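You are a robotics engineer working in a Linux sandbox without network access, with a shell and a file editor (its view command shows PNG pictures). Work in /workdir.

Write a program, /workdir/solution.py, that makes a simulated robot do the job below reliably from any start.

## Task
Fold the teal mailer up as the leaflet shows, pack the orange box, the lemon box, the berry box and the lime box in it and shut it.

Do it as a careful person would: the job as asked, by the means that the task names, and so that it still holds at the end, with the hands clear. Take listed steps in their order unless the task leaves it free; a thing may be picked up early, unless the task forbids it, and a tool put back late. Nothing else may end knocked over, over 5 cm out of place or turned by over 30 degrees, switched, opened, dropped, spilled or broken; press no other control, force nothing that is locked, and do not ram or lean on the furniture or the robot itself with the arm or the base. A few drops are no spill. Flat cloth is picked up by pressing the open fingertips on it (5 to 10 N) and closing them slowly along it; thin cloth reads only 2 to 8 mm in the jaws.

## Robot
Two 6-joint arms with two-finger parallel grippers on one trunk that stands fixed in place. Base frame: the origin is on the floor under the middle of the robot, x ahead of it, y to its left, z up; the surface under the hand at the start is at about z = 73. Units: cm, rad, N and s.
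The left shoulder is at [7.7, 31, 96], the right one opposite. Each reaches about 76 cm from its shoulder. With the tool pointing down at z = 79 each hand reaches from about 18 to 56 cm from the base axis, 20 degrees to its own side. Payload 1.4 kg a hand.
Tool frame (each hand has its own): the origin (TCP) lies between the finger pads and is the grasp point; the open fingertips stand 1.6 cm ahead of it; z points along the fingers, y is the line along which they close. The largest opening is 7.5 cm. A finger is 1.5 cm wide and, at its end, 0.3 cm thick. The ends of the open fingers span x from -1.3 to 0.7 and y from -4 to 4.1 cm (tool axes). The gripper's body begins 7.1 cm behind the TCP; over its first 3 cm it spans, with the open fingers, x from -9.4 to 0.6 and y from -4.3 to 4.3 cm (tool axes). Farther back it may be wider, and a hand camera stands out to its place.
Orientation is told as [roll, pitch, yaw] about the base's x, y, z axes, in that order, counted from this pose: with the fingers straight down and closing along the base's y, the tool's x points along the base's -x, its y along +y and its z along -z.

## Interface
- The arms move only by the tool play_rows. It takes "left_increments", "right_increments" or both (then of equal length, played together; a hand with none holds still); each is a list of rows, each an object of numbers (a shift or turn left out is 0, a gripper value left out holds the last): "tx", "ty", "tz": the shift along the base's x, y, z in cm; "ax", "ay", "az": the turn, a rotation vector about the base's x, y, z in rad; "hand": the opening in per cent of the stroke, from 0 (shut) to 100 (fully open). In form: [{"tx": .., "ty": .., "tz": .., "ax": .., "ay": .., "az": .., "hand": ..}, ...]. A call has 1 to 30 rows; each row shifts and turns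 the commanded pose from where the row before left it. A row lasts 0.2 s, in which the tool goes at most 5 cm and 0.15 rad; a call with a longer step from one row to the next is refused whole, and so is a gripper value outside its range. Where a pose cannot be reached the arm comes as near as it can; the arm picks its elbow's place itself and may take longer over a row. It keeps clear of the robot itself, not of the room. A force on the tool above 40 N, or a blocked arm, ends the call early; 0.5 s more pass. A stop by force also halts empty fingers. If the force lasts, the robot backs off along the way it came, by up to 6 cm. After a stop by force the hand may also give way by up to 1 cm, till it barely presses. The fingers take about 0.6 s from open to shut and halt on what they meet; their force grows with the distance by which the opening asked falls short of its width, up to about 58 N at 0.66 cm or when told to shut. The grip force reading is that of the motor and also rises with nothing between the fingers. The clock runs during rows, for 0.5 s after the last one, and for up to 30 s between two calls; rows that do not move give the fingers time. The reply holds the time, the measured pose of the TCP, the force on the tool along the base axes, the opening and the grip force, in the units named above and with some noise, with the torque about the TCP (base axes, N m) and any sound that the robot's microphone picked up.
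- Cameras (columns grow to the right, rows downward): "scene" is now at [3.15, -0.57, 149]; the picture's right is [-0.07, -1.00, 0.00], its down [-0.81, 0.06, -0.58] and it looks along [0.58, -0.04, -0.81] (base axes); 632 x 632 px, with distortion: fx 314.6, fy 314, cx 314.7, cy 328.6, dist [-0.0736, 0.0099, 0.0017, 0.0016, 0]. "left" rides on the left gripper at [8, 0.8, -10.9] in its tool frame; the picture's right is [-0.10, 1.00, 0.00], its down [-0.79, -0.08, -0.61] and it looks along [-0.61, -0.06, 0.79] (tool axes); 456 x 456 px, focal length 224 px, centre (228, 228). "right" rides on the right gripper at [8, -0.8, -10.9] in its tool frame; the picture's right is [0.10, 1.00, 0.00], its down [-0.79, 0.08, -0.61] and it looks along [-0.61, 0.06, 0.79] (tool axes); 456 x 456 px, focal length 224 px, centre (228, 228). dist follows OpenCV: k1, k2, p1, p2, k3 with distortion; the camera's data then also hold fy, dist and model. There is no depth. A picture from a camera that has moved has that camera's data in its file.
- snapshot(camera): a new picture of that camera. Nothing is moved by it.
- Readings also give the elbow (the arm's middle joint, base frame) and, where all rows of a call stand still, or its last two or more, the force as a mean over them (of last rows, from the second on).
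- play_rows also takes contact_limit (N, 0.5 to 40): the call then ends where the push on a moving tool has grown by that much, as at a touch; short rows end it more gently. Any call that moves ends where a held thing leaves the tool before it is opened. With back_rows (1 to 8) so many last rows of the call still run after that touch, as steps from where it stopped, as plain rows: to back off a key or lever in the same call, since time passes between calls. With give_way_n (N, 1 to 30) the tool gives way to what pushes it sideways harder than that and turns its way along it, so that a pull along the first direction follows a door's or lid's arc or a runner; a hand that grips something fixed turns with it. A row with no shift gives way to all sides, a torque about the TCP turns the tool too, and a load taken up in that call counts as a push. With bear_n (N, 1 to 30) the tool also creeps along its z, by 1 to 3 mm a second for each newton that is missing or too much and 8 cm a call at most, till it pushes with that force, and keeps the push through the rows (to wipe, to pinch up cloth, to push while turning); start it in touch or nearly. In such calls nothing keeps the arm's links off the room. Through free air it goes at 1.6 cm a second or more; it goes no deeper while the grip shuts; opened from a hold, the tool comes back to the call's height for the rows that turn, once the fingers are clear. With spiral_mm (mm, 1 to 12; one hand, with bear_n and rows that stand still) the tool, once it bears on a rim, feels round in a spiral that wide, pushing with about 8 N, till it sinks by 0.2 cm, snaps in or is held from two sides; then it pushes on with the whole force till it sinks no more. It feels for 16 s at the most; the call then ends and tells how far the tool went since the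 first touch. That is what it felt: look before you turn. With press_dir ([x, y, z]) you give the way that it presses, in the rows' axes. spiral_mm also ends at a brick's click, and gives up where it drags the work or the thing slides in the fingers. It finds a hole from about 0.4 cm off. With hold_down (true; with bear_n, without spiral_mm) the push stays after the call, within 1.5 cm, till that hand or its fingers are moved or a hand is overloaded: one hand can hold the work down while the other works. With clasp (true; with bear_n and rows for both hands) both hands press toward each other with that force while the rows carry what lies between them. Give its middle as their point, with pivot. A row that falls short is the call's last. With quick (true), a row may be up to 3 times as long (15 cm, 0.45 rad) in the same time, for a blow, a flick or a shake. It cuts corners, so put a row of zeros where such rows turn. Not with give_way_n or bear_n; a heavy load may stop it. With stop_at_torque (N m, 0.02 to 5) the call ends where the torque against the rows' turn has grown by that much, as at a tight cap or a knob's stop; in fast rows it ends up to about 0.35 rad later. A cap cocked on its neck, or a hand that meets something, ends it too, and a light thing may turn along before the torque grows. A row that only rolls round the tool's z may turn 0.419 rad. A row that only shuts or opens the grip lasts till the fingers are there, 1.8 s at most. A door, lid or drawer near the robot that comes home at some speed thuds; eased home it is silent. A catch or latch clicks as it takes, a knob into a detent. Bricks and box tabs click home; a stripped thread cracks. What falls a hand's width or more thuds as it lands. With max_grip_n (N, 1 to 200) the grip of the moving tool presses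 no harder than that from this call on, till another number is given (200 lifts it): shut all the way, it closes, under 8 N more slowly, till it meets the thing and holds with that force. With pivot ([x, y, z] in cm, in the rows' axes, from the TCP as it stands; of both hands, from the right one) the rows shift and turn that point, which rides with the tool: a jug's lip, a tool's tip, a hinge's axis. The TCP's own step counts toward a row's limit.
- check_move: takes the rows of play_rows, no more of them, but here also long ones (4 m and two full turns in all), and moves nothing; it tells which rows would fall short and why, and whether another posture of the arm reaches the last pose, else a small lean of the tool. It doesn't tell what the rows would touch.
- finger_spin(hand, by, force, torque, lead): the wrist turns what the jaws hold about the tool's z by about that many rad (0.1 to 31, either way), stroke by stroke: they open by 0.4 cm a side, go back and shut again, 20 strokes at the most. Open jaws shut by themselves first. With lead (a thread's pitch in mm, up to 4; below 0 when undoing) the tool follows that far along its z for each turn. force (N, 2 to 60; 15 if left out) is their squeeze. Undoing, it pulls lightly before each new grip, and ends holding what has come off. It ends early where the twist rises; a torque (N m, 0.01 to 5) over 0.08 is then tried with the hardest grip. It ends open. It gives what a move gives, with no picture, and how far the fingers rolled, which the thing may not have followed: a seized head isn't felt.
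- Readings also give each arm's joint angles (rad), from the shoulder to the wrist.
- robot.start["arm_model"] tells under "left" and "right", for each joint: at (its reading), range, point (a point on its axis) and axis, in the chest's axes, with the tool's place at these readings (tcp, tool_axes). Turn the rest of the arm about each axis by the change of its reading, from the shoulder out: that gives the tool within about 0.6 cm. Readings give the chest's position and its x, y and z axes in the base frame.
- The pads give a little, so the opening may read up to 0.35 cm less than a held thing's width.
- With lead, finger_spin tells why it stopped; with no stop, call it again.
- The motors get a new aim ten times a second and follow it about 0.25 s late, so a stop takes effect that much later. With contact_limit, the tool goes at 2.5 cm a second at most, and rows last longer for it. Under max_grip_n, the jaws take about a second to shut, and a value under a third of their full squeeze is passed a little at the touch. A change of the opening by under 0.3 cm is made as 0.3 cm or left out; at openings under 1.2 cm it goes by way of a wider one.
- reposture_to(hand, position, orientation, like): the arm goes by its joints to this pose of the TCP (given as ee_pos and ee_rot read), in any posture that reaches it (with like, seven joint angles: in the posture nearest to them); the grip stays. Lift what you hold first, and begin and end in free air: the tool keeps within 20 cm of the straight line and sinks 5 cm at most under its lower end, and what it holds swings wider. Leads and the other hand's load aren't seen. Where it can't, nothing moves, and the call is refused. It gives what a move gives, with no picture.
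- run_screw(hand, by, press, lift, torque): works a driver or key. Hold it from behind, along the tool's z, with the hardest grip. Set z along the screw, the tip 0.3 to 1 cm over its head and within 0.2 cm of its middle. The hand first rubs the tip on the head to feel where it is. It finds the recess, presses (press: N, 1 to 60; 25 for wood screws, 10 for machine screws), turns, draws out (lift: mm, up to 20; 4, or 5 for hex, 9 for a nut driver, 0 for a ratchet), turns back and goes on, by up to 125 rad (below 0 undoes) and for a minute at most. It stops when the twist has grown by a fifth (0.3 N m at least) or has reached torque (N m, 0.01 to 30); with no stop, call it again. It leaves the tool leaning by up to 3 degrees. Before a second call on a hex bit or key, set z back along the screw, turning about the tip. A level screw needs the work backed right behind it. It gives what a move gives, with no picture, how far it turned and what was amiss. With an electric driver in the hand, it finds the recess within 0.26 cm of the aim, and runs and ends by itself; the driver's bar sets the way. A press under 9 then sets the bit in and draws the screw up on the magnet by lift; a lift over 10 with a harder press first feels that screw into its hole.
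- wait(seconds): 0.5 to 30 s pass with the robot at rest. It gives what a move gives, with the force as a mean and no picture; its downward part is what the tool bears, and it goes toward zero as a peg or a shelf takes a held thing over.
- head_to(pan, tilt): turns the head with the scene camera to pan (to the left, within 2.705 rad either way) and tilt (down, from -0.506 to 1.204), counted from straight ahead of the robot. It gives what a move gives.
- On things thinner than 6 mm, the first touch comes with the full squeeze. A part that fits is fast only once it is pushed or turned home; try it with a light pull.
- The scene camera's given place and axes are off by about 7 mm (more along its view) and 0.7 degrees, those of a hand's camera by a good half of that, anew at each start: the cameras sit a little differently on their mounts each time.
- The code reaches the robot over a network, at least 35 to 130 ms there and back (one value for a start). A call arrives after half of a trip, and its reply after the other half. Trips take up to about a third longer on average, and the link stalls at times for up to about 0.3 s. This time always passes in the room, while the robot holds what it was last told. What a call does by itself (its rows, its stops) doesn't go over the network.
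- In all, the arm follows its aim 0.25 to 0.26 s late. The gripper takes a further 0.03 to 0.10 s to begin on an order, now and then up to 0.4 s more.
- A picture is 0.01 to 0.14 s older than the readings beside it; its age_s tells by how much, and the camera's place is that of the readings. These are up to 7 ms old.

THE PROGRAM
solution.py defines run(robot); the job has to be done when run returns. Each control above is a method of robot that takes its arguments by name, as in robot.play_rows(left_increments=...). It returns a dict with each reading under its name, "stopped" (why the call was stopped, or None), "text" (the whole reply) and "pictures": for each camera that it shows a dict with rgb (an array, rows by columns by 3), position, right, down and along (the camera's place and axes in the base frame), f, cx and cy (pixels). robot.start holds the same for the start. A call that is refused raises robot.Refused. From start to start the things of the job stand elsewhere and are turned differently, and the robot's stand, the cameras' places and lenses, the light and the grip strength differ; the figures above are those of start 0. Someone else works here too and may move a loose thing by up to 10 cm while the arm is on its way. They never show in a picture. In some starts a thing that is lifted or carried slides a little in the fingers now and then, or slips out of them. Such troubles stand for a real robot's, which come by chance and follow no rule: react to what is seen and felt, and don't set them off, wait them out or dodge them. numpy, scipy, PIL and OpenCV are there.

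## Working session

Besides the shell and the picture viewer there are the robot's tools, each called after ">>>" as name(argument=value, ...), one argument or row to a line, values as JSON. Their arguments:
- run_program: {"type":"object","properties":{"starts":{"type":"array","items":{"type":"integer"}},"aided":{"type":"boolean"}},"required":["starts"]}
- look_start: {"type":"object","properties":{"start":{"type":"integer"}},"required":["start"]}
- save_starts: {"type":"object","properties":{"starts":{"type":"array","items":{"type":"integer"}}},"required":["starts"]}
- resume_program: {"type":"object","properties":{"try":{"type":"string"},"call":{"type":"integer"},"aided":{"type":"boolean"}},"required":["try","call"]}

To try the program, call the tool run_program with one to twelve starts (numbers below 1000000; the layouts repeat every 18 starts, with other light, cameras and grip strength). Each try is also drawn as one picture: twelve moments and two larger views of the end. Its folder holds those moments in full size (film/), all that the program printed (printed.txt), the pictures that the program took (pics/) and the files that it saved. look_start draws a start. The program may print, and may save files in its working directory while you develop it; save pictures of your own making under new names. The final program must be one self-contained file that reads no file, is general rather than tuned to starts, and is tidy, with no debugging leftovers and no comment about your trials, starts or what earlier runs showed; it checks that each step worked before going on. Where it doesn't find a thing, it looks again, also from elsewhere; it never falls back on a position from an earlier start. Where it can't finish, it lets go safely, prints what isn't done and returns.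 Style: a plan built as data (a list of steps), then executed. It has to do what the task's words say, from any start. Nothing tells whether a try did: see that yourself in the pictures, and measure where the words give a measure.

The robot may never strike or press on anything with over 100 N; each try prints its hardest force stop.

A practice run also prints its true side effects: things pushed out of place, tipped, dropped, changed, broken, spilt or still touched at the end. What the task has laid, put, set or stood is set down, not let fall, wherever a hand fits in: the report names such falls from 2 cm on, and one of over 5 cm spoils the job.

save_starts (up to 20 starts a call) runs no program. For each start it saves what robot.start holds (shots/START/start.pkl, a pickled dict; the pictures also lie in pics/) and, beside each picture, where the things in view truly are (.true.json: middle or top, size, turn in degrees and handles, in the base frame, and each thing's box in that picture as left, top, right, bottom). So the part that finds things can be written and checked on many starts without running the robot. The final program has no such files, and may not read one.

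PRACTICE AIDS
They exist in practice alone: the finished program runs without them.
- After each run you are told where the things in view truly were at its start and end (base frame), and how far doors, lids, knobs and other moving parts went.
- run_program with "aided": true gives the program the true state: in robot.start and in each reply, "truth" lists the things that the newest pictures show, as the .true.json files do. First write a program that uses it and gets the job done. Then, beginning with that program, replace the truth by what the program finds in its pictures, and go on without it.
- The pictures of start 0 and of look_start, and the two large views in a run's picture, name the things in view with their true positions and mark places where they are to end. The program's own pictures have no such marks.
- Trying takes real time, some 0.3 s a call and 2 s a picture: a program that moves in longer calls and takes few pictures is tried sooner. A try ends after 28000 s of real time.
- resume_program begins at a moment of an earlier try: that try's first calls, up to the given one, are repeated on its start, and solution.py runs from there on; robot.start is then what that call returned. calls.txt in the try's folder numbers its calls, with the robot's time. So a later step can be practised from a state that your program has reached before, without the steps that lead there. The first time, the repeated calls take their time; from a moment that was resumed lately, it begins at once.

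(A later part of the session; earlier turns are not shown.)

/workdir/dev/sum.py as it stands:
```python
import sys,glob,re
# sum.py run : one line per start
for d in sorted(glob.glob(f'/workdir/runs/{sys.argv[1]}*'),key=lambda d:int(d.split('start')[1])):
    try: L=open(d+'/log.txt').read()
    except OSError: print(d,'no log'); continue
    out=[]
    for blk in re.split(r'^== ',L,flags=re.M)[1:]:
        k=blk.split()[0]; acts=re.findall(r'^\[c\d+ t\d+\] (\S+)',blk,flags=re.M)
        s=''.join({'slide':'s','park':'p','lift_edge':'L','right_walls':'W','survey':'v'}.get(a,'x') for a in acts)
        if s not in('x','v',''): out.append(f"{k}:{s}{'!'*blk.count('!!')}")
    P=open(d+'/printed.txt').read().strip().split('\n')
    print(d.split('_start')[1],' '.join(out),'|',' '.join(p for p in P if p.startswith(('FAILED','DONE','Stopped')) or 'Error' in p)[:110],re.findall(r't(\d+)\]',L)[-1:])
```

>>> run_program(
  starts=[47,49,29,31,53,54,55,56,57,58],
  aided=true,
)

```text
start 47: the program ran to its end; ended at 2030 s after 1100 calls; force stops 0; side effects: none; picture: runs/162_start47/film.png
truly, at the start (base frame, cm): teal mailer middle [28.3, -8.3, 73.1], turned -90.0 degrees; orange box middle [26.4, 13.1, 73.9], turned -13.0 degrees; teal mailer inside top [28.7, -8.3, 73.2], turned -90.0 degrees; lemon box middle [42.1, -37.9, 73.9], turned -35.0 degrees; berry box middle [43.9, 6.7, 74.0], turned 130.0 degrees; lime box middle [25.2, -37.6, 73.9], turned 4.0 degrees; teal mailer left outer wall middle [28.3, 2.5, 73.1], turned to 0.0 degrees (shut 90.0, open 0.0); teal mailer left wall top middle [28.2, 5.2, 73.1], turned to 0.0 degrees (shut 90.0, open 0.0); teal mailer left inner wall middle [28.2, 7.9, 73.1], turned to 0.0 degrees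 (shut 90.0, open 0.0); teal mailer left front ear middle [21.0, 1.8, 73.1], turned to -0.0 degrees (shut 90.0, open 0.0); teal mailer left back ear middle [35.5, 1.8, 73.1], turned to 0.0 degrees (shut 90.0, open 0.0); teal mailer front wall middle [20.9, -8.4, 73.1], turned to -0.0 degrees (shut 90.0, open 0.0); teal mailer back wall middle [35.7, -8.3, 73.1], turned to -0.0 degrees (shut 90.0, open 0.0); teal mailer left lid wing middle [43.1, 1.0, 73.1], turned to -0.0 degrees (shut 90.0, open 0.0); teal mailer lid middle [43.0, -8.3, 73.1], turned to -0.0 degrees (shut 90.0, open 0.0); teal mailer right outer wall middle [28.3, -19.1, 73.1], turned to -0.0 degrees (shut 90.0, open 0.0)
truly, at the end (base frame, cm): mill crank middle [39.0, 40.3, 76.1], turned -90.0 degrees; ring burr middle [33.5, 48.5, 74.3], turned -120.0 degrees; cracked liner middle [39.5, -59.0, 81.7], turned 90.0 degrees; domed thumb nut middle [45.0, 37.0, 75.0], turned 90.0 degrees; setting wheel middle [45.0, 43.3, 74.4], turned 90.0 degrees; mill spindle middle [51.0, 43.5, 80.0], turned 90.0 degrees; parts board middle [45.0, 40.0, 74.1], turned -90.0 degrees; cone burr middle [51.0, 37.0, 75.1], turned 90.0 degrees; mill body middle [47.0, 60.0, 76.5], turned -90.0 degrees; flask cup middle [37.5, -75.0, 89.6], turned -90.0 degrees; teal mailer right wall top middle [42.6, -12.8, 78.1], turned to 92.2 degrees (shut 90.0, open 0.0); teal mailer right outer wall middle [42.6, -13.1, 75.6], turned to 89.5 degrees (shut 90.0, open 0.0); teal mailer right inner wall middle [42.6, -12.6, 75.7], turned to 87.0 degrees (shut 90.0, open 0.0); flask casing middle [37.5, -75.0, 80.5], turned -90.0 degrees; grounds drawer middle [38.0, 74.0, 75.0], turned -90.0 degrees
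truly, parts that move: teal mailer left outer wall turns from 90 (shut) to 0 (open) degrees: 0 at the start, -4.4 to 90.8 on the way, 89.5 at the end; teal mailer left wall top turns from 90 (shut) to 0 (open) degrees: 0 at the start, -0.7 to 103 on the way, 90.2 at the end; teal mailer left inner wall turns from 90 (shut) to 0 (open) degrees: 0 at the start, 0 to 107.7 on the way, 89 at the end; teal mailer left front ear turns from 90 (shut) to 0 (open) degrees: -0 at the start, -17.2 to 147.2 on the way, 89.4 at the end; teal mailer left back ear turns from 90 (shut) to 0 (open) degrees: 0 at the start, -8.2 to 142.8 on the way, 89.4 at the end; teal mailer front wall turns from 90 (shut) to 0 (open) degrees: -0 at the start, -0 to 145.2 on the way, 89.1 at the end; teal mailer back wall turns from 90 (shut) to 0 (open) degrees: -0 at the start, -0.1 to 144.5 on the way, 90.7 at the end; teal mailer left lid wing turns from 90 (shut) to 0 (open) degrees: -0 at the start, -0 to 151.1 on the way, 89.8 at the end
move the boxes aside: the box is not in the jaws
DONE 26
c 1100 cpu 257 {'survey': 2, 'park': 4, 'slide first': 2, 'lift_edge front': 6, 'slide upright': 7, 'crease_ears right': 2, 'right_walls': 3, 'latch_side right': 3, 'crease_wing left': 2}

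start 49: the program ran to its end; ended at 1195 s after 635 calls; force stops 0; side effects: none; picture: runs/162_start49/film.png
truly, at the start (base frame, cm): teal mailer middle [25.4, 5.1, 73.1], turned -85.0 degrees; orange box middle [48.3, 23.4, 73.9], turned -137.0 degrees; teal mailer inside top [25.8, 5.2, 73.2], turned -85.0 degrees; lemon box middle [35.0, -25.7, 73.9], turned -14.0 degrees; berry box middle [36.1, 34.1, 73.9], turned -129.0 degrees; lime box middle [54.0, -22.0, 73.9], turned -68.0 degrees; teal mailer right wall top middle [26.5, -8.3, 73.1], turned to -0.0 degrees (shut 90.0, open 0.0); teal mailer right inner wall middle [26.7, -11.0, 73.1], turned to -0.0 degrees (shut 90.0, open 0.0); teal mailer right outer wall middle [26.3, -5.6, 73.1], turned to -0.0 degrees (shut 90.0, open 0.0); teal mailer left back ear middle [31.7, 15.9, 73.1], turned to 0.0 degrees (shut 90.0, open 0.0); teal mailer right front ear middle [19.0, -5.6, 73.1], turned to -0.0 degrees (shut 90.0, open 0.0); teal mailer left outer wall middle [24.5, 15.9, 73.1], turned to -0.0 degrees (shut 90.0, open 0.0); teal mailer right back ear middle [33.4, -4.3, 73.1], turned to 0.0 degrees (shut 90.0, open 0.0); teal mailer left wall top middle [24.2, 18.6, 73.1], turned to -0.0 degrees (shut 90.0, open 0.0); teal mailer back wall middle [32.8, 5.8, 73.1], turned to -0.0 degrees (shut 90.0, open 0.0); teal mailer left lid wing middle [39.4, 15.6, 73.1], turned to 0.0 degrees (shut 90.0, open 0.0)
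truly, at the end (base frame, cm): teal mailer middle [40.4, 2.1, 73.1], turned -92.0 degrees; orange box middle [47.0, 31.0, 73.9], turned -180.0 degrees; teal mailer inside top [40.8, 2.0, 73.2], turned -92.0 degrees; lemon box middle [35.0, -25.7, 73.9], turned -14.0 degrees; berry box middle [36.1, 34.1, 73.9], turned -129.0 degrees; lime box middle [37.6, -33.4, 73.9], turned 0.0 degrees; cracked liner middle [39.5, -44.0, 81.7], turned 90.0 degrees; flask cup middle [37.5, -60.0, 89.6], turned -90.0 degrees; flask casing middle [37.5, -60.0, 80.5], turned -90.0 degrees; mill crank middle [39.0, 55.3, 76.1], turned -90.0 degrees; domed thumb nut middle [45.0, 52.0, 75.0], turned 90.0 degrees; ring burr middle [33.5, 63.5, 74.3], turned -120.0 degrees; parts board middle [45.0, 55.0, 74.1], turned -90.0 degrees; setting wheel middle [45.0, 58.3, 74.4], turned 90.0 degrees; mill spindle middle [51.0, 58.5, 80.0], turned 90.0 degrees; cone burr middle [51.0, 52.0, 75.1], turned 90.0 degrees
truly, parts that move: teal mailer right wall top turns from 90 (shut) to 0 (open) degrees: -0 at the start, -0.1 to 10.7 on the way, 1.1 at the end; teal mailer right inner wall turns from 90 (shut) to 0 (open) degrees: -0 at the start, -0.1 to 23.3 on the way, 10.1 at the end; teal mailer right outer wall turns from 90 (shut) to 0 (open) degrees: -0 at the start, -0.2 to 153.1 on the way, 83.4 at the end; teal mailer left back ear turns from 90 (shut) to 0 (open) degrees: 0 at the start, -7.9 to 142.4 on the way, 83.4 at the end; teal mailer right front ear turns from 90 (shut) to 0 (open) degrees: -0 at the start, -21.9 to 164.9 on the way, 96.5 at the end; teal mailer left outer wall turns from 90 (shut) to 0 (open) degrees: -0 at the start, -1.5 to 6.8 on the way, 0 at the end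; teal mailer right back ear turns from 90 (shut) to 0 (open) degrees: 0 at the start, -7.9 to 163.4 on the way, 95.8 at the end; teal mailer left wall top turns from 90 (shut) to 0 (open) degrees: -0 at the start, -0.7 to 0.4 on the way, -0.6 at the end
FAILED 13 could not set the walls upright
c 635 cpu 175 {'survey': 2, 'park': 2, 'slide first': 2, 'lift_edge front': 5, 'slide flat': 2, 'lift_edge right wing': 2, 'slide upright': 3, 'right_walls': 5}

start 29: the program ran to its end; ended at 1642 s after 889 calls; force stops 0; side effects: none; picture: runs/162_start29/film.png
truly, at the start (base frame, cm): teal mailer middle [28.3, -8.4, 73.1], turned -90.0 degrees; orange box middle [26.4, 13.1, 73.9], turned -13.0 degrees; teal mailer inside top [28.7, -8.3, 73.2], turned -90.0 degrees; lemon box middle [42.1, -37.9, 73.9], turned -35.0 degrees; berry box middle [43.9, 6.7, 74.0], turned 130.0 degrees; lime box middle [25.2, -37.6, 73.9], turned 4.0 degrees; teal mailer right inner wall middle [28.3, -24.5, 73.1], turned to -0.0 degrees (shut 90.0, open 0.0); teal mailer left wall top middle [28.2, 5.2, 73.1], turned to 0.0 degrees (shut 90.0, open 0.0); teal mailer left outer wall middle [28.3, 2.4, 73.1], turned to 0.0 degrees (shut 90.0, open 0.0); teal mailer right wall top middle [28.3, -21.9, 73.1], turned to -0.0 degrees (shut 90.0, open 0.0); teal mailer left inner wall middle [28.2, 7.8, 73.1], turned to 0.0 degrees (shut 90.0, open 0.0); teal mailer left front ear middle [21.0, 1.8, 73.1], turned to -0.0 degrees (shut 90.0, open 0.0); teal mailer left back ear middle [35.5, 1.8, 73.1], turned to 0.0 degrees (shut 90.0, open 0.0); teal mailer right outer wall middle [28.3, -19.1, 73.1], turned to -0.0 degrees (shut 90.0, open 0.0); teal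 mailer right back ear middle [35.5, -18.5, 73.1], turned to 0.0 degrees (shut 90.0, open 0.0); teal mailer right front ear middle [21.1, -18.5, 73.1], turned to -0.0 degrees (shut 90.0, open 0.0)
truly, at the end (base frame, cm): mill crank middle [39.0, 40.3, 76.1], turned -90.0 degrees; ring burr middle [33.5, 48.5, 74.3], turned -120.0 degrees; cracked liner middle [39.5, -59.0, 81.7], turned 90.0 degrees; domed thumb nut middle [45.0, 37.0, 75.0], turned 90.0 degrees; setting wheel middle [45.0, 43.3, 74.4], turned 90.0 degrees; mill spindle middle [51.0, 43.5, 80.0], turned 90.0 degrees; parts board middle [45.0, 40.0, 74.1], turned -90.0 degrees; cone burr middle [51.0, 37.0, 75.1], turned 90.0 degrees; mill body middle [47.0, 60.0, 76.5], turned -90.0 degrees; flask cup middle [37.5, -75.0, 89.6], turned -90.0 degrees; teal mailer right wall top middle [44.8, -12.7, 78.1], turned to 92.1 degrees (shut 90.0, open 0.0); teal mailer right outer wall middle [44.8, -12.9, 75.6], turned to 89.5 degrees (shut 90.0, open 0.0); flask casing middle [37.5, -75.0, 80.5], turned -90.0 degrees; teal mailer right inner wall middle [44.8, -12.4, 75.7], turned to 87.0 degrees (shut 90.0, open 0.0); grounds drawer middle [38.0, 74.0, 75.0], turned -90.0 degrees
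truly, parts that move: teal mailer right inner wall turns from 90 (shut) to 0 (open) degrees: -0 at the start, -0.2 to 107.6 on the way, 87 at the end; teal mailer left wall top turns from 90 (shut) to 0 (open) degrees: 0 at the start, -1.3 to 103.2 on the way, 92.4 at the end; teal mailer left outer wall turns from 90 (shut) to 0 (open) degrees: 0 at the start, -1.5 to 90.6 on the way, 89.5 at the end; teal mailer right wall top turns from 90 (shut) to 0 (open) degrees: -0 at the start, -0.2 to 101.7 on the way, 92.1 at the end; teal mailer left inner wall turns from 90 (shut) to 0 (open) degrees: 0 at the start, 0 to 105.9 on the way, 86.8 at the end; teal mailer left front ear turns from 90 (shut) to 0 (open) degrees: -0 at the start, -14.6 to 150.4 on the way, 89.4 at the end; teal mailer left back ear turns from 90 (shut) to 0 (open) degrees: 0 at the start, -8 to 136.5 on the way, 89.4 at the end; teal mailer right outer wall turns from 90 (shut) to 0 (open) degrees: -0 at the start, -0.2 to 123.1 on the way, 89.5 at the end
DONE 26
c 889 cpu 207 {'survey': 2, 'park': 3, 'slide first': 3, 'lift_edge front': 2, 'lift_edge right wing': 2, 'slide upright': 3, 'right_walls': 2, 'latch_side right': 2, 'crease_tuck': 2}

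start 31: the program ran to its end; ended at 1268 s after 658 calls; force stops 1, the hardest at 40 N; side effects: none; picture: runs/162_start31/film.png
truly, at the start (base frame, cm): teal mailer middle [25.4, 5.1, 73.1], turned -85.0 degrees; orange box middle [48.3, 23.4, 73.9], turned -137.0 degrees; teal mailer inside top [25.8, 5.2, 73.2], turned -85.0 degrees; lemon box middle [35.0, -25.8, 73.9], turned -14.0 degrees; berry box middle [36.1, 34.0, 73.9], turned -129.0 degrees; lime box middle [54.0, -22.0, 73.9], turned -68.0 degrees; teal mailer left lid wing middle [39.4, 15.6, 73.1], turned to 0.0 degrees (shut 90.0, open 0.0); teal mailer right inner wall middle [26.7, -11.0, 73.1], turned to -0.0 degrees (shut 90.0, open 0.0); teal mailer right back ear middle [33.4, -4.4, 73.1], turned to 0.0 degrees (shut 90.0, open 0.0); teal mailer left back ear middle [31.7, 15.8, 73.1], turned to 0.0 degrees (shut 90.0, open 0.0); teal mailer right wall top middle [26.5, -8.3, 73.1], turned to -0.0 degrees (shut 90.0, open 0.0); teal mailer right lid wing middle [40.9, -2.9, 73.1], turned to 0.0 degrees (shut 90.0, open 0.0); teal mailer right outer wall middle [26.3, -5.6, 73.1], turned to -0.0 degrees (shut 90.0, open 0.0); teal mailer left inner wall middle [24.0, 21.3, 73.1], turned to -0.0 degrees (shut 90.0, open 0.0); teal mailer left wall top middle [24.3, 18.6, 73.1], turned to -0.0 degrees (shut 90.0, open 0.0); teal mailer left outer wall middle [24.5, 15.9, 73.1], turned to -0.0 degrees (shut 90.0, open 0.0)
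truly, at the end (base frame, cm): teal mailer middle [36.5, 2.9, 73.1], turned -100.0 degrees; orange box middle [52.4, 26.9, 73.9], turned -179.0 degrees; teal mailer inside top [36.9, 2.8, 73.2], turned -100.0 degrees; lemon box middle [35.0, -25.8, 73.9], turned -14.0 degrees; berry box middle [36.1, 34.0, 73.9], turned -129.0 degrees; lime box middle [37.3, -33.9, 73.9], turned 1.0 degrees; cracked liner middle [39.5, -44.0, 81.7], turned 90.0 degrees; flask cup middle [37.5, -60.0, 89.6], turned -90.0 degrees; flask casing middle [37.5, -60.0, 80.5], turned -90.0 degrees; mill crank middle [39.0, 55.3, 76.1], turned -90.0 degrees; domed thumb nut middle [45.0, 52.0, 75.0], turned 90.0 degrees; ring burr middle [33.5, 63.5, 74.3], turned -120.0 degrees; parts board middle [45.0, 55.0, 74.1], turned -90.0 degrees; setting wheel middle [45.0, 58.3, 74.4], turned 90.0 degrees; mill spindle middle [51.0, 58.5, 80.0], turned 90.0 degrees; cone burr middle [51.0, 52.0, 75.1], turned 90.0 degrees
truly, parts that move: teal mailer left lid wing turns from 90 (shut) to 0 (open) degrees: 0 at the start, 0 to 0.6 on the way, 0.4 at the end; teal mailer right inner wall turns from 90 (shut) to 0 (open) degrees: -0 at the start, -0 to 25.2 on the way, 11.2 at the end; teal mailer right back ear turns from 90 (shut) to 0 (open) degrees: 0 at the start, -7 to 159.6 on the way, 94.5 at the end; teal mailer left back ear turns from 90 (shut) to 0 (open) degrees: 0 at the start, -7.1 to 145.3 on the way, 85.2 at the end; teal mailer right wall top turns from 90 (shut) to 0 (open) degrees: -0 at the start, -0.1 to 11.8 on the way, 1.3 at the end; teal mailer right lid wing turns from 90 (shut) to 0 (open) degrees: 0 at the start, -20.3 to 43.9 on the way, -0.7 at the end; teal mailer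 right outer wall turns from 90 (shut) to 0 (open) degrees: -0 at the start, -0.2 to 149 on the way, 83.7 at the end; teal mailer left inner wall turns from 90 (shut) to 0 (open) degrees: -0 at the start, -0 to 0.8 on the way, 0.5 at the end
lift the front wall's edge: a pose was out of reach
lift the front wall's edge: a pose was out of reach
lift the front wall's edge: a pose was out of reach
set the walls upright: a move was cut short: stopped in row 3 (left hand): the force on the tool passed its limit at 40 N (the readings are from after the stop); the commanded pose is now the measured one
set the walls upright: a pose was out of reach
set the walls upright: a pose was out of reach
set the walls upright: a pose was out of reach
FAILED 13 could not set the walls upright
c 658 cpu 188 {'survey': 2, 'park': 2, 'slide first': 2, 'lift_edge front': 8, 'lift_edge right wing': 3, 'slide upright': 2, 'right_walls': 5}

start 53: the program ran to its end; ended at 1429 s after 758 calls; force stops 0; side effects: none; picture: runs/162_start53/film.png
truly, at the start (base frame, cm): teal mailer middle [37.8, -15.7, 73.1], turned -80.0 degrees; orange box middle [47.4, 18.1, 73.9], turned -54.0 degrees; teal mailer inside top [38.2, -15.6, 73.2], turned -80.0 degrees; lemon box middle [49.4, -37.9, 73.9], turned -55.0 degrees; berry box middle [57.3, 18.2, 73.9], turned -109.0 degrees; lime box middle [46.9, -29.6, 74.0], turned 170.0 degrees; mill crank middle [44.0, 45.3, 76.1], turned -90.0 degrees; ring burr middle [38.5, 53.5, 74.3], turned -120.0 degrees; domed thumb nut middle [50.0, 42.0, 75.0], turned 90.0 degrees; setting wheel middle [50.0, 48.3, 74.4], turned 90.0 degrees; mill spindle middle [56.0, 48.5, 80.0], turned 90.0 degrees; parts board middle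 [50.0, 45.0, 74.1], turned -90.0 degrees; cone burr middle [56.0, 42.0, 75.1], turned 90.0 degrees; teal mailer right front ear middle [32.5, -26.9, 73.1], turned to -0.0 degrees (shut 90.0, open 0.0); mill body middle [52.0, 65.0, 76.5], turned -90.0 degrees; teal mailer front wall middle [30.6, -17.0, 73.1], turned to -0.0 degrees (shut 90.0, open 0.0)
truly, at the end (base frame, cm): teal mailer middle [43.4, -4.1, 73.1], turned -88.0 degrees; orange box middle [38.6, 24.2, 73.9], turned 1.0 degrees; teal mailer inside top [43.8, -4.1, 73.2], turned -88.0 degrees; lemon box middle [49.4, -37.9, 73.9], turned -55.0 degrees; berry box middle [54.6, 18.9, 73.9], turned -180.0 degrees; lime box middle [38.5, -39.8, 73.9], turned -180.0 degrees; cracked liner middle [44.5, -54.0, 81.7], turned 90.0 degrees; mill crank middle [44.0, 45.3, 76.1], turned -90.0 degrees; ring burr middle [38.5, 53.5, 74.3], turned -120.0 degrees; domed thumb nut middle [50.0, 42.0, 75.0], turned 90.0 degrees; flask cup middle [42.5, -70.0, 89.6], turned -90.0 degrees; setting wheel middle [50.0, 48.3, 74.4], turned 90.0 degrees; parts board middle [50.0, 45.0, 74.1], turned -90.0 degrees; mill spindle middle [56.0, 48.5, 80.0], turned 90.0 degrees; cone burr middle [56.0, 42.0, 75.1], turned 90.0 degrees; teal mailer right lid wing middle [48.4, -13.2, 83.0], turned to 0.0 degrees (shut 90.0, open 0.0)
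truly, parts that move: teal mailer right front ear turns from 90 (shut) to 0 (open) degrees: -0 at the start, -24 to 149.8 on the way, 89.4 at the end; teal mailer front wall turns from 90 (shut) to 0 (open) degrees: -0 at the start, -0 to 147.5 on the way, 91.5 at the end; teal mailer right inner wall turns from 90 (shut) to 0 (open) degrees: 0 at the start, 0 to 111.4 on the way, 89.3 at the end; teal mailer right wall top turns from 90 (shut) to 0 (open) degrees: 0 at the start, -0.1 to 103.1 on the way, 89.9 at the end; teal mailer right outer wall turns from 90 (shut) to 0 (open) degrees: -0 at the start, -0.2 to 90.8 on the way, 89.5 at the end; teal mailer left inner wall turns from 90 (shut) to 0 (open) degrees: -0 at the start, -0 to 156.3 on the way, 90.1 at the end; teal mailer left wall top turns from 90 (shut) to 0 (open) degrees: -0 at the start, -2.6 to 24.3 on the way, 8.3 at the end; teal mailer left outer wall turns from 90 (shut) to 0 (open) degrees: -0 at the start, -0.5 to 43 on the way, 6.8 at the end
lift the left side's edge: a move was cut short: stopped in row 4 (left hand): the held thing left the tool; the commanded pose is now the measured one
FAILED 14 could not roll the left side over and latch it
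c 758 cpu 174 {'survey': 2, 'park': 3, 'slide first': 2, 'lift_edge front': 4, 'lift_edge right wing': 2, 'slide upright': 2, 'latch_side left': 5}

start 54: the program ran to its end; ended at 1651 s after 874 calls; force stops 2, the hardest at 40 N; side effects: none; picture: runs/162_start54/film.png
truly, at the start (base frame, cm): teal mailer middle [37.1, -0.8, 73.1], turned -73.0 degrees; orange box middle [58.7, 29.6, 73.9], turned -70.0 degrees; teal mailer inside top [37.4, -0.7, 73.2], turned -73.0 degrees; lemon box middle [55.3, -36.3, 73.9], turned -177.0 degrees; berry box middle [52.1, 15.4, 74.1], turned 45.0 degrees; lime box middle [53.8, -25.6, 73.9], turned -147.0 degrees; flask cup middle [42.5, -65.0, 89.6], turned -90.0 degrees; cracked liner middle [44.5, -49.0, 81.7], turned 90.0 degrees; mill crank middle [44.0, 50.3, 76.1], turned -90.0 degrees; ring burr middle [38.5, 58.5, 74.3], turned -120.0 degrees; flask casing middle [42.5, -65.0, 80.5], turned -90.0 degrees; domed thumb nut middle [50.0, 47.0, 75.0], turned 90.0 degrees; setting wheel middle [50.0, 53.3, 74.4], turned 90.0 degrees; parts board middle [50.0, 50.0, 74.1], turned -90.0 degrees; mill spindle middle [56.0, 53.5, 80.0], turned 90.0 degrees; cone burr middle [56.0, 47.0, 75.1], turned 90.0 degrees
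truly, at the end (base frame, cm): teal mailer middle [41.5, -1.1, 73.1], turned -90.0 degrees; orange box middle [58.7, 29.6, 73.9], turned -70.0 degrees; teal mailer inside top [41.9, -1.1, 73.2], turned -90.0 degrees; lemon box middle [55.3, -36.3, 73.9], turned -177.0 degrees; berry box middle [37.4, 27.8, 73.9], turned 0.0 degrees; lime box middle [38.1, -29.8, 73.9], turned -179.0 degrees; cracked liner middle [44.5, -49.0, 81.7], turned 90.0 degrees; flask cup middle [42.5, -65.0, 89.6], turned -90.0 degrees; mill crank middle [44.0, 50.3, 76.1], turned -90.0 degrees; ring burr middle [38.5, 58.5, 74.3], turned -120.0 degrees; domed thumb nut middle [50.0, 47.0, 75.0], turned 90.0 degrees; flask casing middle [42.5, -65.0, 80.5], turned -90.0 degrees; parts board middle [50.0, 50.0, 74.1], turned -90.0 degrees; setting wheel middle [50.0, 53.3, 74.4], turned 90.0 degrees; mill spindle middle [56.0, 53.5, 80.0], turned 90.0 degrees; teal mailer right inner wall middle [41.4, -16.7, 74.8], turned to 44.2 degrees (shut 90.0, open 0.0)
truly, parts that move: teal mailer left inner wall turns from 90 (shut) to 0 (open) degrees: 0 at the start, 0 to 2.3 on the way, 0.5 at the end; teal mailer back wall turns from 90 (shut) to 0 (open) degrees: -0 at the start, -0.3 to 143 on the way, 83.8 at the end; teal mailer front wall turns from 90 (shut) to 0 (open) degrees: -0 at the start, -0 to 145.8 on the way, 87 at the end; teal mailer left outer wall turns from 90 (shut) to 0 (open) degrees: 0 at the start, -4.1 to 2.2 on the way, 0.2 at the end; teal mailer left back ear turns from 90 (shut) to 0 (open) degrees: 0 at the start, -6.4 to 143.6 on the way, 84 at the end; teal mailer left front ear turns from 90 (shut) to 0 (open) degrees: -0 at the start, -19.1 to 152.1 on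 the way, 89.3 at the end; teal mailer left wall top turns from 90 (shut) to 0 (open) degrees: 0 at the start, -0.7 to 1.8 on the way, -0.6 at the end; teal mailer right outer wall turns from 90 (shut) to 0 (open) degrees: -0 at the start, -0.2 to 11.5 on the way, 0 at the end
slide the mailer to its place: a move was cut short: stopped in row 4 (right hand): the force on the tool passed its limit at 40 N (the readings are from after the stop); the commanded pose is now the measured one
raise the back wall: a move was cut short: stopped in row 15 (left hand): the force on the tool passed its limit at 40 N (the readings are from after the stop); the commanded pose is now the measured one
lift the right side's edge: a move was cut short: stopped in row 4 (right hand): the held thing left the tool; the commanded pose is now the measured one
FAILED 13 could not roll the right side over and latch it
c 874 cpu 191 {'survey': 2, 'park': 2, 'slide first': 2, 'lift_edge front': 3, 'raise_back': 2, 'slide upright': 3, 'crease_front': 2, 'right_walls': 5, 'latch_side right': 5}

start 55: the program ran to its end; ended at 1432 s after 730 calls; force stops 0; side effects: none; picture: runs/162_start55/film.png
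truly, at the start (base frame, cm): teal mailer middle [48.8, 7.8, 73.1], turned -94.0 degrees; orange box middle [56.3, 28.3, 73.9], turned -66.0 degrees; teal mailer inside top [49.2, 7.7, 73.2], turned -94.0 degrees; lemon box middle [61.4, -24.0, 73.9], turned -153.0 degrees; berry box middle [65.8, 12.9, 74.1], turned -151.0 degrees; lime box middle [50.9, -29.8, 73.9], turned -26.0 degrees; teal mailer left front ear middle [42.4, 18.4, 73.1], turned to -0.0 degrees (shut 90.0, open 0.0); teal mailer front wall middle [41.5, 8.3, 73.1], turned to -0.0 degrees (shut 90.0, open 0.0); cracked liner middle [54.5, -49.0, 81.7], turned 90.0 degrees; flask cup middle [52.5, -65.0, 89.6], turned -90.0 degrees; teal mailer right front ear middle [40.9, -1.8, 73.1], turned to -0.0 degrees (shut 90.0, open 0.0); teal mailer left outer wall middle [49.6, 18.5, 73.1], turned to 0.0 degrees (shut 90.0, open 0.0); teal mailer left wall top middle [49.8, 21.3, 73.1], turned to 0.0 degrees (shut 90.0, open 0.0); teal mailer left inner wall middle [50.0, 23.9, 73.1], turned to 0.0 degrees (shut 90.0, open 0.0); flask casing middle [52.5, -65.0, 80.5], turned -90.0 degrees; teal mailer right outer wall middle [48.1, -3.0, 73.1], turned to -0.0 degrees (shut 90.0, open 0.0)
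truly, at the end (base frame, cm): cracked liner middle [54.5, -49.0, 81.7], turned 90.0 degrees; flask cup middle [52.5, -65.0, 89.6], turned -90.0 degrees; ring burr middle [48.5, 58.5, 74.3], turned -120.0 degrees; mill crank middle [54.0, 50.3, 76.1], turned -90.0 degrees; flask casing middle [52.5, -65.0, 80.5], turned -90.0 degrees; teal mailer right wall top middle [42.4, -9.9, 78.1], turned to 87.6 degrees (shut 90.0, open 0.0); domed thumb nut middle [60.0, 47.0, 75.0], turned 90.0 degrees; teal mailer right outer wall middle [42.4, -10.1, 75.6], turned to 89.5 degrees (shut 90.0, open 0.0); teal mailer right inner wall middle [42.4, -9.6, 75.7], turned to 91.6 degrees (shut 90.0, open 0.0); setting wheel middle [60.0, 53.3, 74.4], turned 90.0 degrees; parts board middle [60.0, 50.0, 74.1], turned -90.0 degrees; teal mailer left wall top middle [42.5, 6.2, 78.1], turned to 89.6 degrees (shut 90.0, open 0.0)
truly, parts that move: teal mailer left front ear turns from 90 (shut) to 0 (open) degrees: -0 at the start, -28.4 to 158.7 on the way, 89.4 at the end; teal mailer front wall turns from 90 (shut) to 0 (open) degrees: -0 at the start, -0 to 150.1 on the way, 89.1 at the end; teal mailer right front ear turns from 90 (shut) to 0 (open) degrees: -0 at the start, -28.4 to 158.9 on the way, 89.4 at the end; teal mailer left outer wall turns from 90 (shut) to 0 (open) degrees: 0 at the start, -4.5 to 90.7 on the way, 89.5 at the end; teal mailer left wall top turns from 90 (shut) to 0 (open) degrees: 0 at the start, -1 to 102.4 on the way, 89.6 at the end; teal mailer left inner wall turns from 90 (shut) to 0 (open) degrees: 0 at the start, 0 to 106.6 on the way, 89.6 at the end; teal mailer right outer wall turns from 90 (shut) to 0 (open) degrees: -0 at the start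, -0.1 to 91 on the way, 89.5 at the end; teal mailer right wall top turns from 90 (shut) to 0 (open) degrees: -0 at the start, -0.2 to 101.8 on the way, 87.6 at the end
lift the left side's edge: a move was cut short: stopped in row 4 (left hand): the held thing left the tool; the commanded pose is now the measured one
DONE 26
c 730 cpu 186 {'survey': 2, 'park': 3, 'slide first': 2, 'lift_edge front': 3}

start 56: the program ran to its end; ended at 1210 s after 632 calls; force stops 2, the hardest at 40 N; side effects: none; picture: runs/162_start56/film.png
truly, at the start (base frame, cm): teal mailer middle [41.1, 15.0, 73.1], turned -100.0 degrees; orange box middle [40.6, 33.1, 74.1], turned -78.0 degrees; teal mailer inside top [41.5, 14.9, 73.2], turned -100.0 degrees; lemon box middle [56.2, -17.9, 73.9], turned -141.0 degrees; berry box middle [54.0, 40.4, 73.9], turned -19.0 degrees; lime box middle [45.2, -16.0, 73.9], turned -7.0 degrees; teal mailer front wall middle [33.8, 16.2, 73.1], turned to 0.0 degrees (shut 90.0, open 0.0); teal mailer left front ear middle [35.7, 26.2, 73.1], turned to -0.0 degrees (shut 90.0, open 0.0); teal mailer left outer wall middle [42.9, 25.6, 73.1], turned to -0.0 degrees (shut 90.0, open 0.0); teal mailer left wall top middle [43.4, 28.3, 73.1], turned to -0.0 degrees (shut 90.0, open 0.0); teal mailer right front ear middle [32.3, 6.2, 73.1], turned to 0.0 degrees (shut 90.0, open 0.0); teal mailer left inner wall middle [43.8, 30.9, 73.1], turned to 0.0 degrees (shut 90.0, open 0.0); teal mailer right inner wall middle [38.4, -1.0, 73.1], turned to -0.0 degrees (shut 90.0, open 0.0); teal mailer right wall top middle [38.8, 1.6, 73.1], turned to -0.0 degrees (shut 90.0, open 0.0); teal mailer back wall middle [48.4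, 13.7, 73.1], turned to 0.0 degrees (shut 90.0, open 0.0); teal mailer left back ear middle [49.9, 23.8, 73.1], turned to 0.0 degrees (shut 90.0, open 0.0)
truly, at the end (base frame, cm): teal mailer middle [42.2, 2.1, 73.1], turned -91.0 degrees; orange box middle [37.7, 38.6, 73.9], turned -1.0 degrees; teal mailer inside top [42.6, 2.1, 73.2], turned -91.0 degrees; lemon box middle [38.0, -26.9, 73.9], turned 179.0 degrees; berry box middle [54.0, 40.4, 73.9], turned -19.0 degrees; lime box middle [49.4, -26.7, 73.9], turned -1.0 degrees; flask cup middle [47.5, -55.0, 89.6], turned -90.0 degrees; cracked liner middle [49.5, -39.0, 81.7], turned 90.0 degrees; flask casing middle [47.5, -55.0, 80.5], turned -90.0 degrees; teal mailer left inner wall middle [42.6, 18.3, 73.1], turned to 0.4 degrees (shut 90.0, open 0.0); mill crank middle [49.0, 60.3, 76.1], turned -90.0 degrees; teal mailer left wall top middle [42.5, 15.6, 73.1], turned to -0.4 degrees (shut 90.0, open 0.0); teal mailer left front ear middle [38.2, 10.3, 76.1], turned to 88.9 degrees (shut 90.0, open 0.0); domed thumb nut middle [55.0, 57.0, 75.0], turned 90.0 degrees; ring burr middle [43.5, 68.5, 74.3], turned -120.0 degrees; teal mailer left outer wall middle [42.4, 12.9, 73.1], turned to 0.0 degrees (shut 90.0, open 0.0)
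truly, parts that move: teal mailer front wall turns from 90 (shut) to 0 (open) degrees: 0 at the start, 0 to 144.7 on the way, 62.4 at the end; teal mailer left front ear turns from 90 (shut) to 0 (open) degrees: -0 at the start, -14.6 to 151.2 on the way, 88.9 at the end; teal mailer left outer wall turns from 90 (shut) to 0 (open) degrees: -0 at the start, -2 to 2.1 on the way, 0 at the end; teal mailer left wall top turns from 90 (shut) to 0 (open) degrees: -0 at the start, -0.6 to 0.7 on the way, -0.4 at the end; teal mailer right front ear turns from 90 (shut) to 0 (open) degrees: 0 at the start, -14.6 to 172 on the way, 103.2 at the end; teal mailer left inner wall turns from 90 (shut) to 0 (open) degrees: 0 at the start, 0 to 1.1 on the way, 0.4 at the end; teal mailer right inner wall turns from 90 (shut) to 0 (open) degrees: -0 at the start, -38.1 to 23.6 on the way, -16.4 at the end; teal mailer right wall top turns from 90 (shut) to 0 (open) degrees: -0 at the start, -0.1 to 131 on the way, 56.2 at the end
move the boxes aside: the box is not in the jaws
FAILED 13 could not set the walls upright
c 632 cpu 181 {'survey': 2, 'park': 4, 'slide first': 2, 'lift_edge front': 5, 'slide upright': 2, 'right_walls': 5}

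start 57: the program ran to its end; ended at 1639 s after 844 calls; force stops 1, the hardest at 40 N; side effects: none; picture: runs/162_start57/film.png
truly, at the start (base frame, cm): teal mailer middle [43.3, -1.9, 73.1], turned -56.0 degrees; teal mailer inside top [43.6, -1.7, 73.2], turned -56.0 degrees; lemon box middle [47.3, -26.7, 73.9], turned -168.0 degrees; berry box middle [69.2, 22.3, 73.9], turned 143.0 degrees; lime box middle [60.7, -21.5, 73.9], turned -82.0 degrees; teal mailer left inner wall middle [34.2, 11.5, 73.1], turned to -0.0 degrees (shut 90.0, open 0.0); teal mailer left wall top middle [35.7, 9.3, 73.1], turned to -0.0 degrees (shut 90.0, open 0.0); teal mailer left outer wall middle [37.2, 7.1, 73.1], turned to -0.0 degrees (shut 90.0, open 0.0); teal mailer left front ear middle [31.6, 2.5, 73.1], turned to -0.0 degrees (shut 90.0, open 0.0); flask cup middle [52.5, -60.0, 89.6], turned -90.0 degrees; teal mailer left back ear middle [43.6, 10.6, 73.1], turned to 0.0 degrees (shut 90.0, open 0.0); cracked liner middle [54.5, -44.0, 81.7], turned 90.0 degrees; teal mailer left lid wing middle [50.4, 14.1, 73.1], turned to 0.0 degrees (shut 90.0, open 0.0); teal mailer front wall middle [37.2, -6.0, 73.1], turned to 0.0 degrees (shut 90.0, open 0.0); flask casing middle [52.5, -60.0, 80.5], turned -90.0 degrees; teal mailer back wall middle [49.4, 2.3, 73.1], turned to -0.0 degrees (shut 90.0, open 0.0)
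truly, at the end (base frame, cm): teal mailer middle [42.6, 0.7, 73.1], turned -93.0 degrees; orange box middle [56.4, 30.5, 73.9], turned -11.0 degrees; teal mailer inside top [43.0, 0.7, 73.2], turned -93.0 degrees; lemon box middle [47.3, -26.7, 73.9], turned -168.0 degrees; berry box middle [69.2, 22.3, 73.9], turned 143.0 degrees; lime box middle [36.4, -26.7, 73.9], turned 180.0 degrees; flask cup middle [52.5, -60.0, 89.6], turned -90.0 degrees; cracked liner middle [54.5, -44.0, 81.7], turned 90.0 degrees; flask casing middle [52.5, -60.0, 80.5], turned -90.0 degrees; teal mailer right inner wall middle [41.8, -14.4, 75.7], turned to 48.1 degrees (shut 90.0, open 0.0); mill crank middle [54.0, 55.3, 76.1], turned -90.0 degrees; teal mailer left inner wall middle [43.5, 16.9, 73.1], turned to 0.3 degrees (shut 90.0, open 0.0); ring burr middle [48.5, 63.5, 74.3], turned -120.0 degrees; teal mailer right wall top middle [41.9, -12.8, 73.7], turned to -0.4 degrees (shut 90.0, open 0.0); teal mailer left wall top middle [43.3, 14.2, 73.1], turned to -0.3 degrees (shut 90.0, open 0.0); teal mailer left front ear middle [40.1, 8.9, 75.5], turned to 89.6 degrees (shut 90.0, open 0.0)
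truly, parts that move: teal mailer left inner wall turns from 90 (shut) to 0 (open) degrees: -0 at the start, -0 to 0.8 on the way, 0.3 at the end; teal mailer left wall top turns from 90 (shut) to 0 (open) degrees: -0 at the start, -0.8 to 0.3 on the way, -0.3 at the end; teal mailer left outer wall turns from 90 (shut) to 0 (open) degrees: -0 at the start, -1.2 to 0.6 on the way, 0.2 at the end; teal mailer left front ear turns from 90 (shut) to 0 (open) degrees: -0 at the start, -19.8 to 152.6 on the way, 89.6 at the end; teal mailer left back ear turns from 90 (shut) to 0 (open) degrees: 0 at the start, -8.1 to 141.1 on the way, 82.4 at the end; teal mailer left lid wing turns from 90 (shut) to 0 (open) degrees: 0 at the start, 0 to 0.4 on the way, 0.1 at the end; teal mailer front wall turns from 90 (shut) to 0 (open) degrees: 0 at the start, 0 to 146.1 on the way, 87.2 at the end; teal mailer back wall turns from 90 (shut) to 0 (open) degrees: -0 at the start, -0.4 to 144.5 on the way, 64.1 at the end
set the walls upright: a move was cut short: stopped in row 14 (left hand): the force on the tool passed its limit at 40 N (the readings are from after the stop); the commanded pose is now the measured one
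FAILED 13 could not roll the right side over and latch it
c 844 cpu 190 {'survey': 2, 'slide first': 2, 'lift_edge front': 7, 'lift_edge right wing': 2, 'crease_ears right': 3, 'right_walls': 5, 'latch_side right': 5}

start 58: the program ran to its end; ended at 1107 s after 568 calls; force stops 1, the hardest at 40 N; side effects: none; picture: runs/162_start58/film.png
truly, at the start (base frame, cm): teal mailer middle [41.3, -4.6, 73.1], turned -123.0 degrees; orange box middle [55.4, 28.7, 73.9], turned 22.0 degrees; teal mailer inside top [41.6, -4.9, 73.2], turned -123.0 degrees; lemon box middle [58.5, -27.0, 73.9], turned -8.0 degrees; berry box middle [67.8, 20.0, 73.9], turned -137.0 degrees; lime box middle [64.4, -16.7, 74.0], turned -178.0 degrees; flask cup middle [52.5, -60.0, 89.6], turned -90.0 degrees; flask casing middle [52.5, -60.0, 80.5], turned -90.0 degrees; teal mailer left front ear middle [40.8, 7.8, 73.1], turned to -0.0 degrees (shut 90.0, open 0.0); teal mailer front wall middle [35.1, -0.6, 73.1], turned to -0.0 degrees (shut 90.0, open 0.0); cracked liner middle [54.5, -44.0, 81.7], turned 90.0 degrees; teal mailer left outer wall middle [47.2, 4.4, 73.1], turned to -0.0 degrees (shut 90.0, open 0.0); teal mailer left wall top middle [48.7, 6.7, 73.1], turned to 0.0 degrees (shut 90.0, open 0.0); teal mailer left inner wall middle [50.1, 8.9, 73.1], turned to 0.0 degrees (shut 90.0, open 0.0); teal mailer right front ear middle [29.7, -9.2, 73.1], turned to -0.0 degrees (shut 90.0, open 0.0); teal mailer left back ear middle [52.9, -0.1, 73.1], turned to 0.0 degrees (shut 90.0, open 0.0)
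truly, at the end (base frame, cm): teal mailer middle [40.0, 1.9, 73.1], turned -94.0 degrees; orange box middle [55.4, 28.7, 73.9], turned 22.0 degrees; teal mailer inside top [40.4, 1.9, 73.2], turned -94.0 degrees; lemon box middle [58.5, -27.0, 73.9], turned -8.0 degrees; berry box middle [67.8, 20.0, 73.9], turned -137.0 degrees; lime box middle [36.3, -28.3, 73.9], turned 179.0 degrees; flask cup middle [52.5, -60.0, 89.6], turned -90.0 degrees; cracked liner middle [54.5, -44.0, 81.7], turned 90.0 degrees; flask casing middle [52.5, -60.0, 80.5], turned -90.0 degrees; teal mailer left inner wall middle [41.0, 18.0, 73.1], turned to 0.6 degrees (shut 90.0, open 0.0); mill crank middle [54.0, 55.3, 76.1], turned -90.0 degrees; teal mailer left wall top middle [40.8, 15.4, 73.1], turned to -0.7 degrees (shut 90.0, open 0.0); teal mailer left front ear middle [37.1, 10.1, 75.9], turned to 89.5 degrees (shut 90.0, open 0.0); ring burr middle [48.5, 63.5, 74.3], turned -120.0 degrees; teal mailer left outer wall middle [40.6, 12.7, 73.1], turned to 0.1 degrees (shut 90.0, open 0.0); teal mailer left lid wing middle [49.3, 10.6, 82.2], turned to 0.1 degrees (shut 90.0, open 0.0)
truly, parts that move: teal mailer left front ear turns from 90 (shut) to 0 (open) degrees: -0 at the start, -21.5 to 152.7 on the way, 89.5 at the end; teal mailer front wall turns from 90 (shut) to 0 (open) degrees: -0 at the start, -0 to 146.6 on the way, 76.7 at the end; teal mailer left outer wall turns from 90 (shut) to 0 (open) degrees: -0 at the start, -1 to 6.5 on the way, 0.1 at the end; teal mailer left wall top turns from 90 (shut) to 0 (open) degrees: 0 at the start, -0.8 to 0.6 on the way, -0.7 at the end; teal mailer left inner wall turns from 90 (shut) to 0 (open) degrees: 0 at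 the start, 0 to 1 on the way, 0.6 at the end; teal mailer right front ear turns from 90 (shut) to 0 (open) degrees: -0 at the start, -21.5 to 172 on the way, 100.2 at the end; teal mailer left back ear turns from 90 (shut) to 0 (open) degrees: 0 at the start, -7.4 to 141.7 on the way, 83.1 at the end; teal mailer right inner wall turns from 90 (shut) to 0 (open) degrees: -0 at the start, -0 to 20 on the way, 8 at the end
FAILED 13 could not set the walls upright
c 568 cpu 154 {'survey': 2, 'slide first': 2, 'lift_edge front': 3, 'slide upright': 3, 'crease_ears right': 2, 'right_walls': 5}
```

```bash
cd /workdir; python3 dev/sum.py 162
```

```text
29 1:ppsss 4:LL 5:sLL 7:s 13:LWxsWx 14:Lx 15:px 18:sx 22:xx | DONE 26 ['1588']
31 1:ppss 4:LLLLLLLL!!! 5:sLLL 7:s 13:LWxsWWWW!!!! | FAILED 13 could not set the walls upright ['1215']
47 1:pppss! 4:LLLLLL 5:sL 7:s 10:xsx 13:LWxsWxsWx 14:Lx 15:psx 20:xsx 23:sx | DONE 26 ['1973']
49 1:ppss 4:LLLLL 5:sLsL 7:s 11:sx 13:LWxsWWWW | FAILED 13 could not set the walls upright ['1135']
53 1:pppss 4:LLLL 5:LL 7:s 13:LWx 14:Lxsxxxx! | FAILED 14 could not roll the left side over and latch it ['1331']
54 1:ppss! 4:LLL 5:L 6:xsx! 7:s 9:xx 13:LWxsWxWxWxsWx! | FAILED 13 could not roll the right side over and latch it ['1543']
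55 1:pppss 4:LLL 5:sL 7:s 13:LWx 14:Lx! | DONE 26 ['1375']
56 1:ppppss! 4:LLLLL 5:L 6:sx 7:s 10:sx 13:LWxWWWW | FAILED 13 could not set the walls upright ['1150']
57 1:pss 4:LLLLLLL 5:sLL 7:s 13:LWxWxWxxWxxWx! | FAILED 13 could not roll the right side over and latch it ['1534']
58 1:pss 4:LLL 5:sL 7:s 10:xsx 13:LWxsWWWW | FAILED 13 could not set the walls upright ['1048']
```

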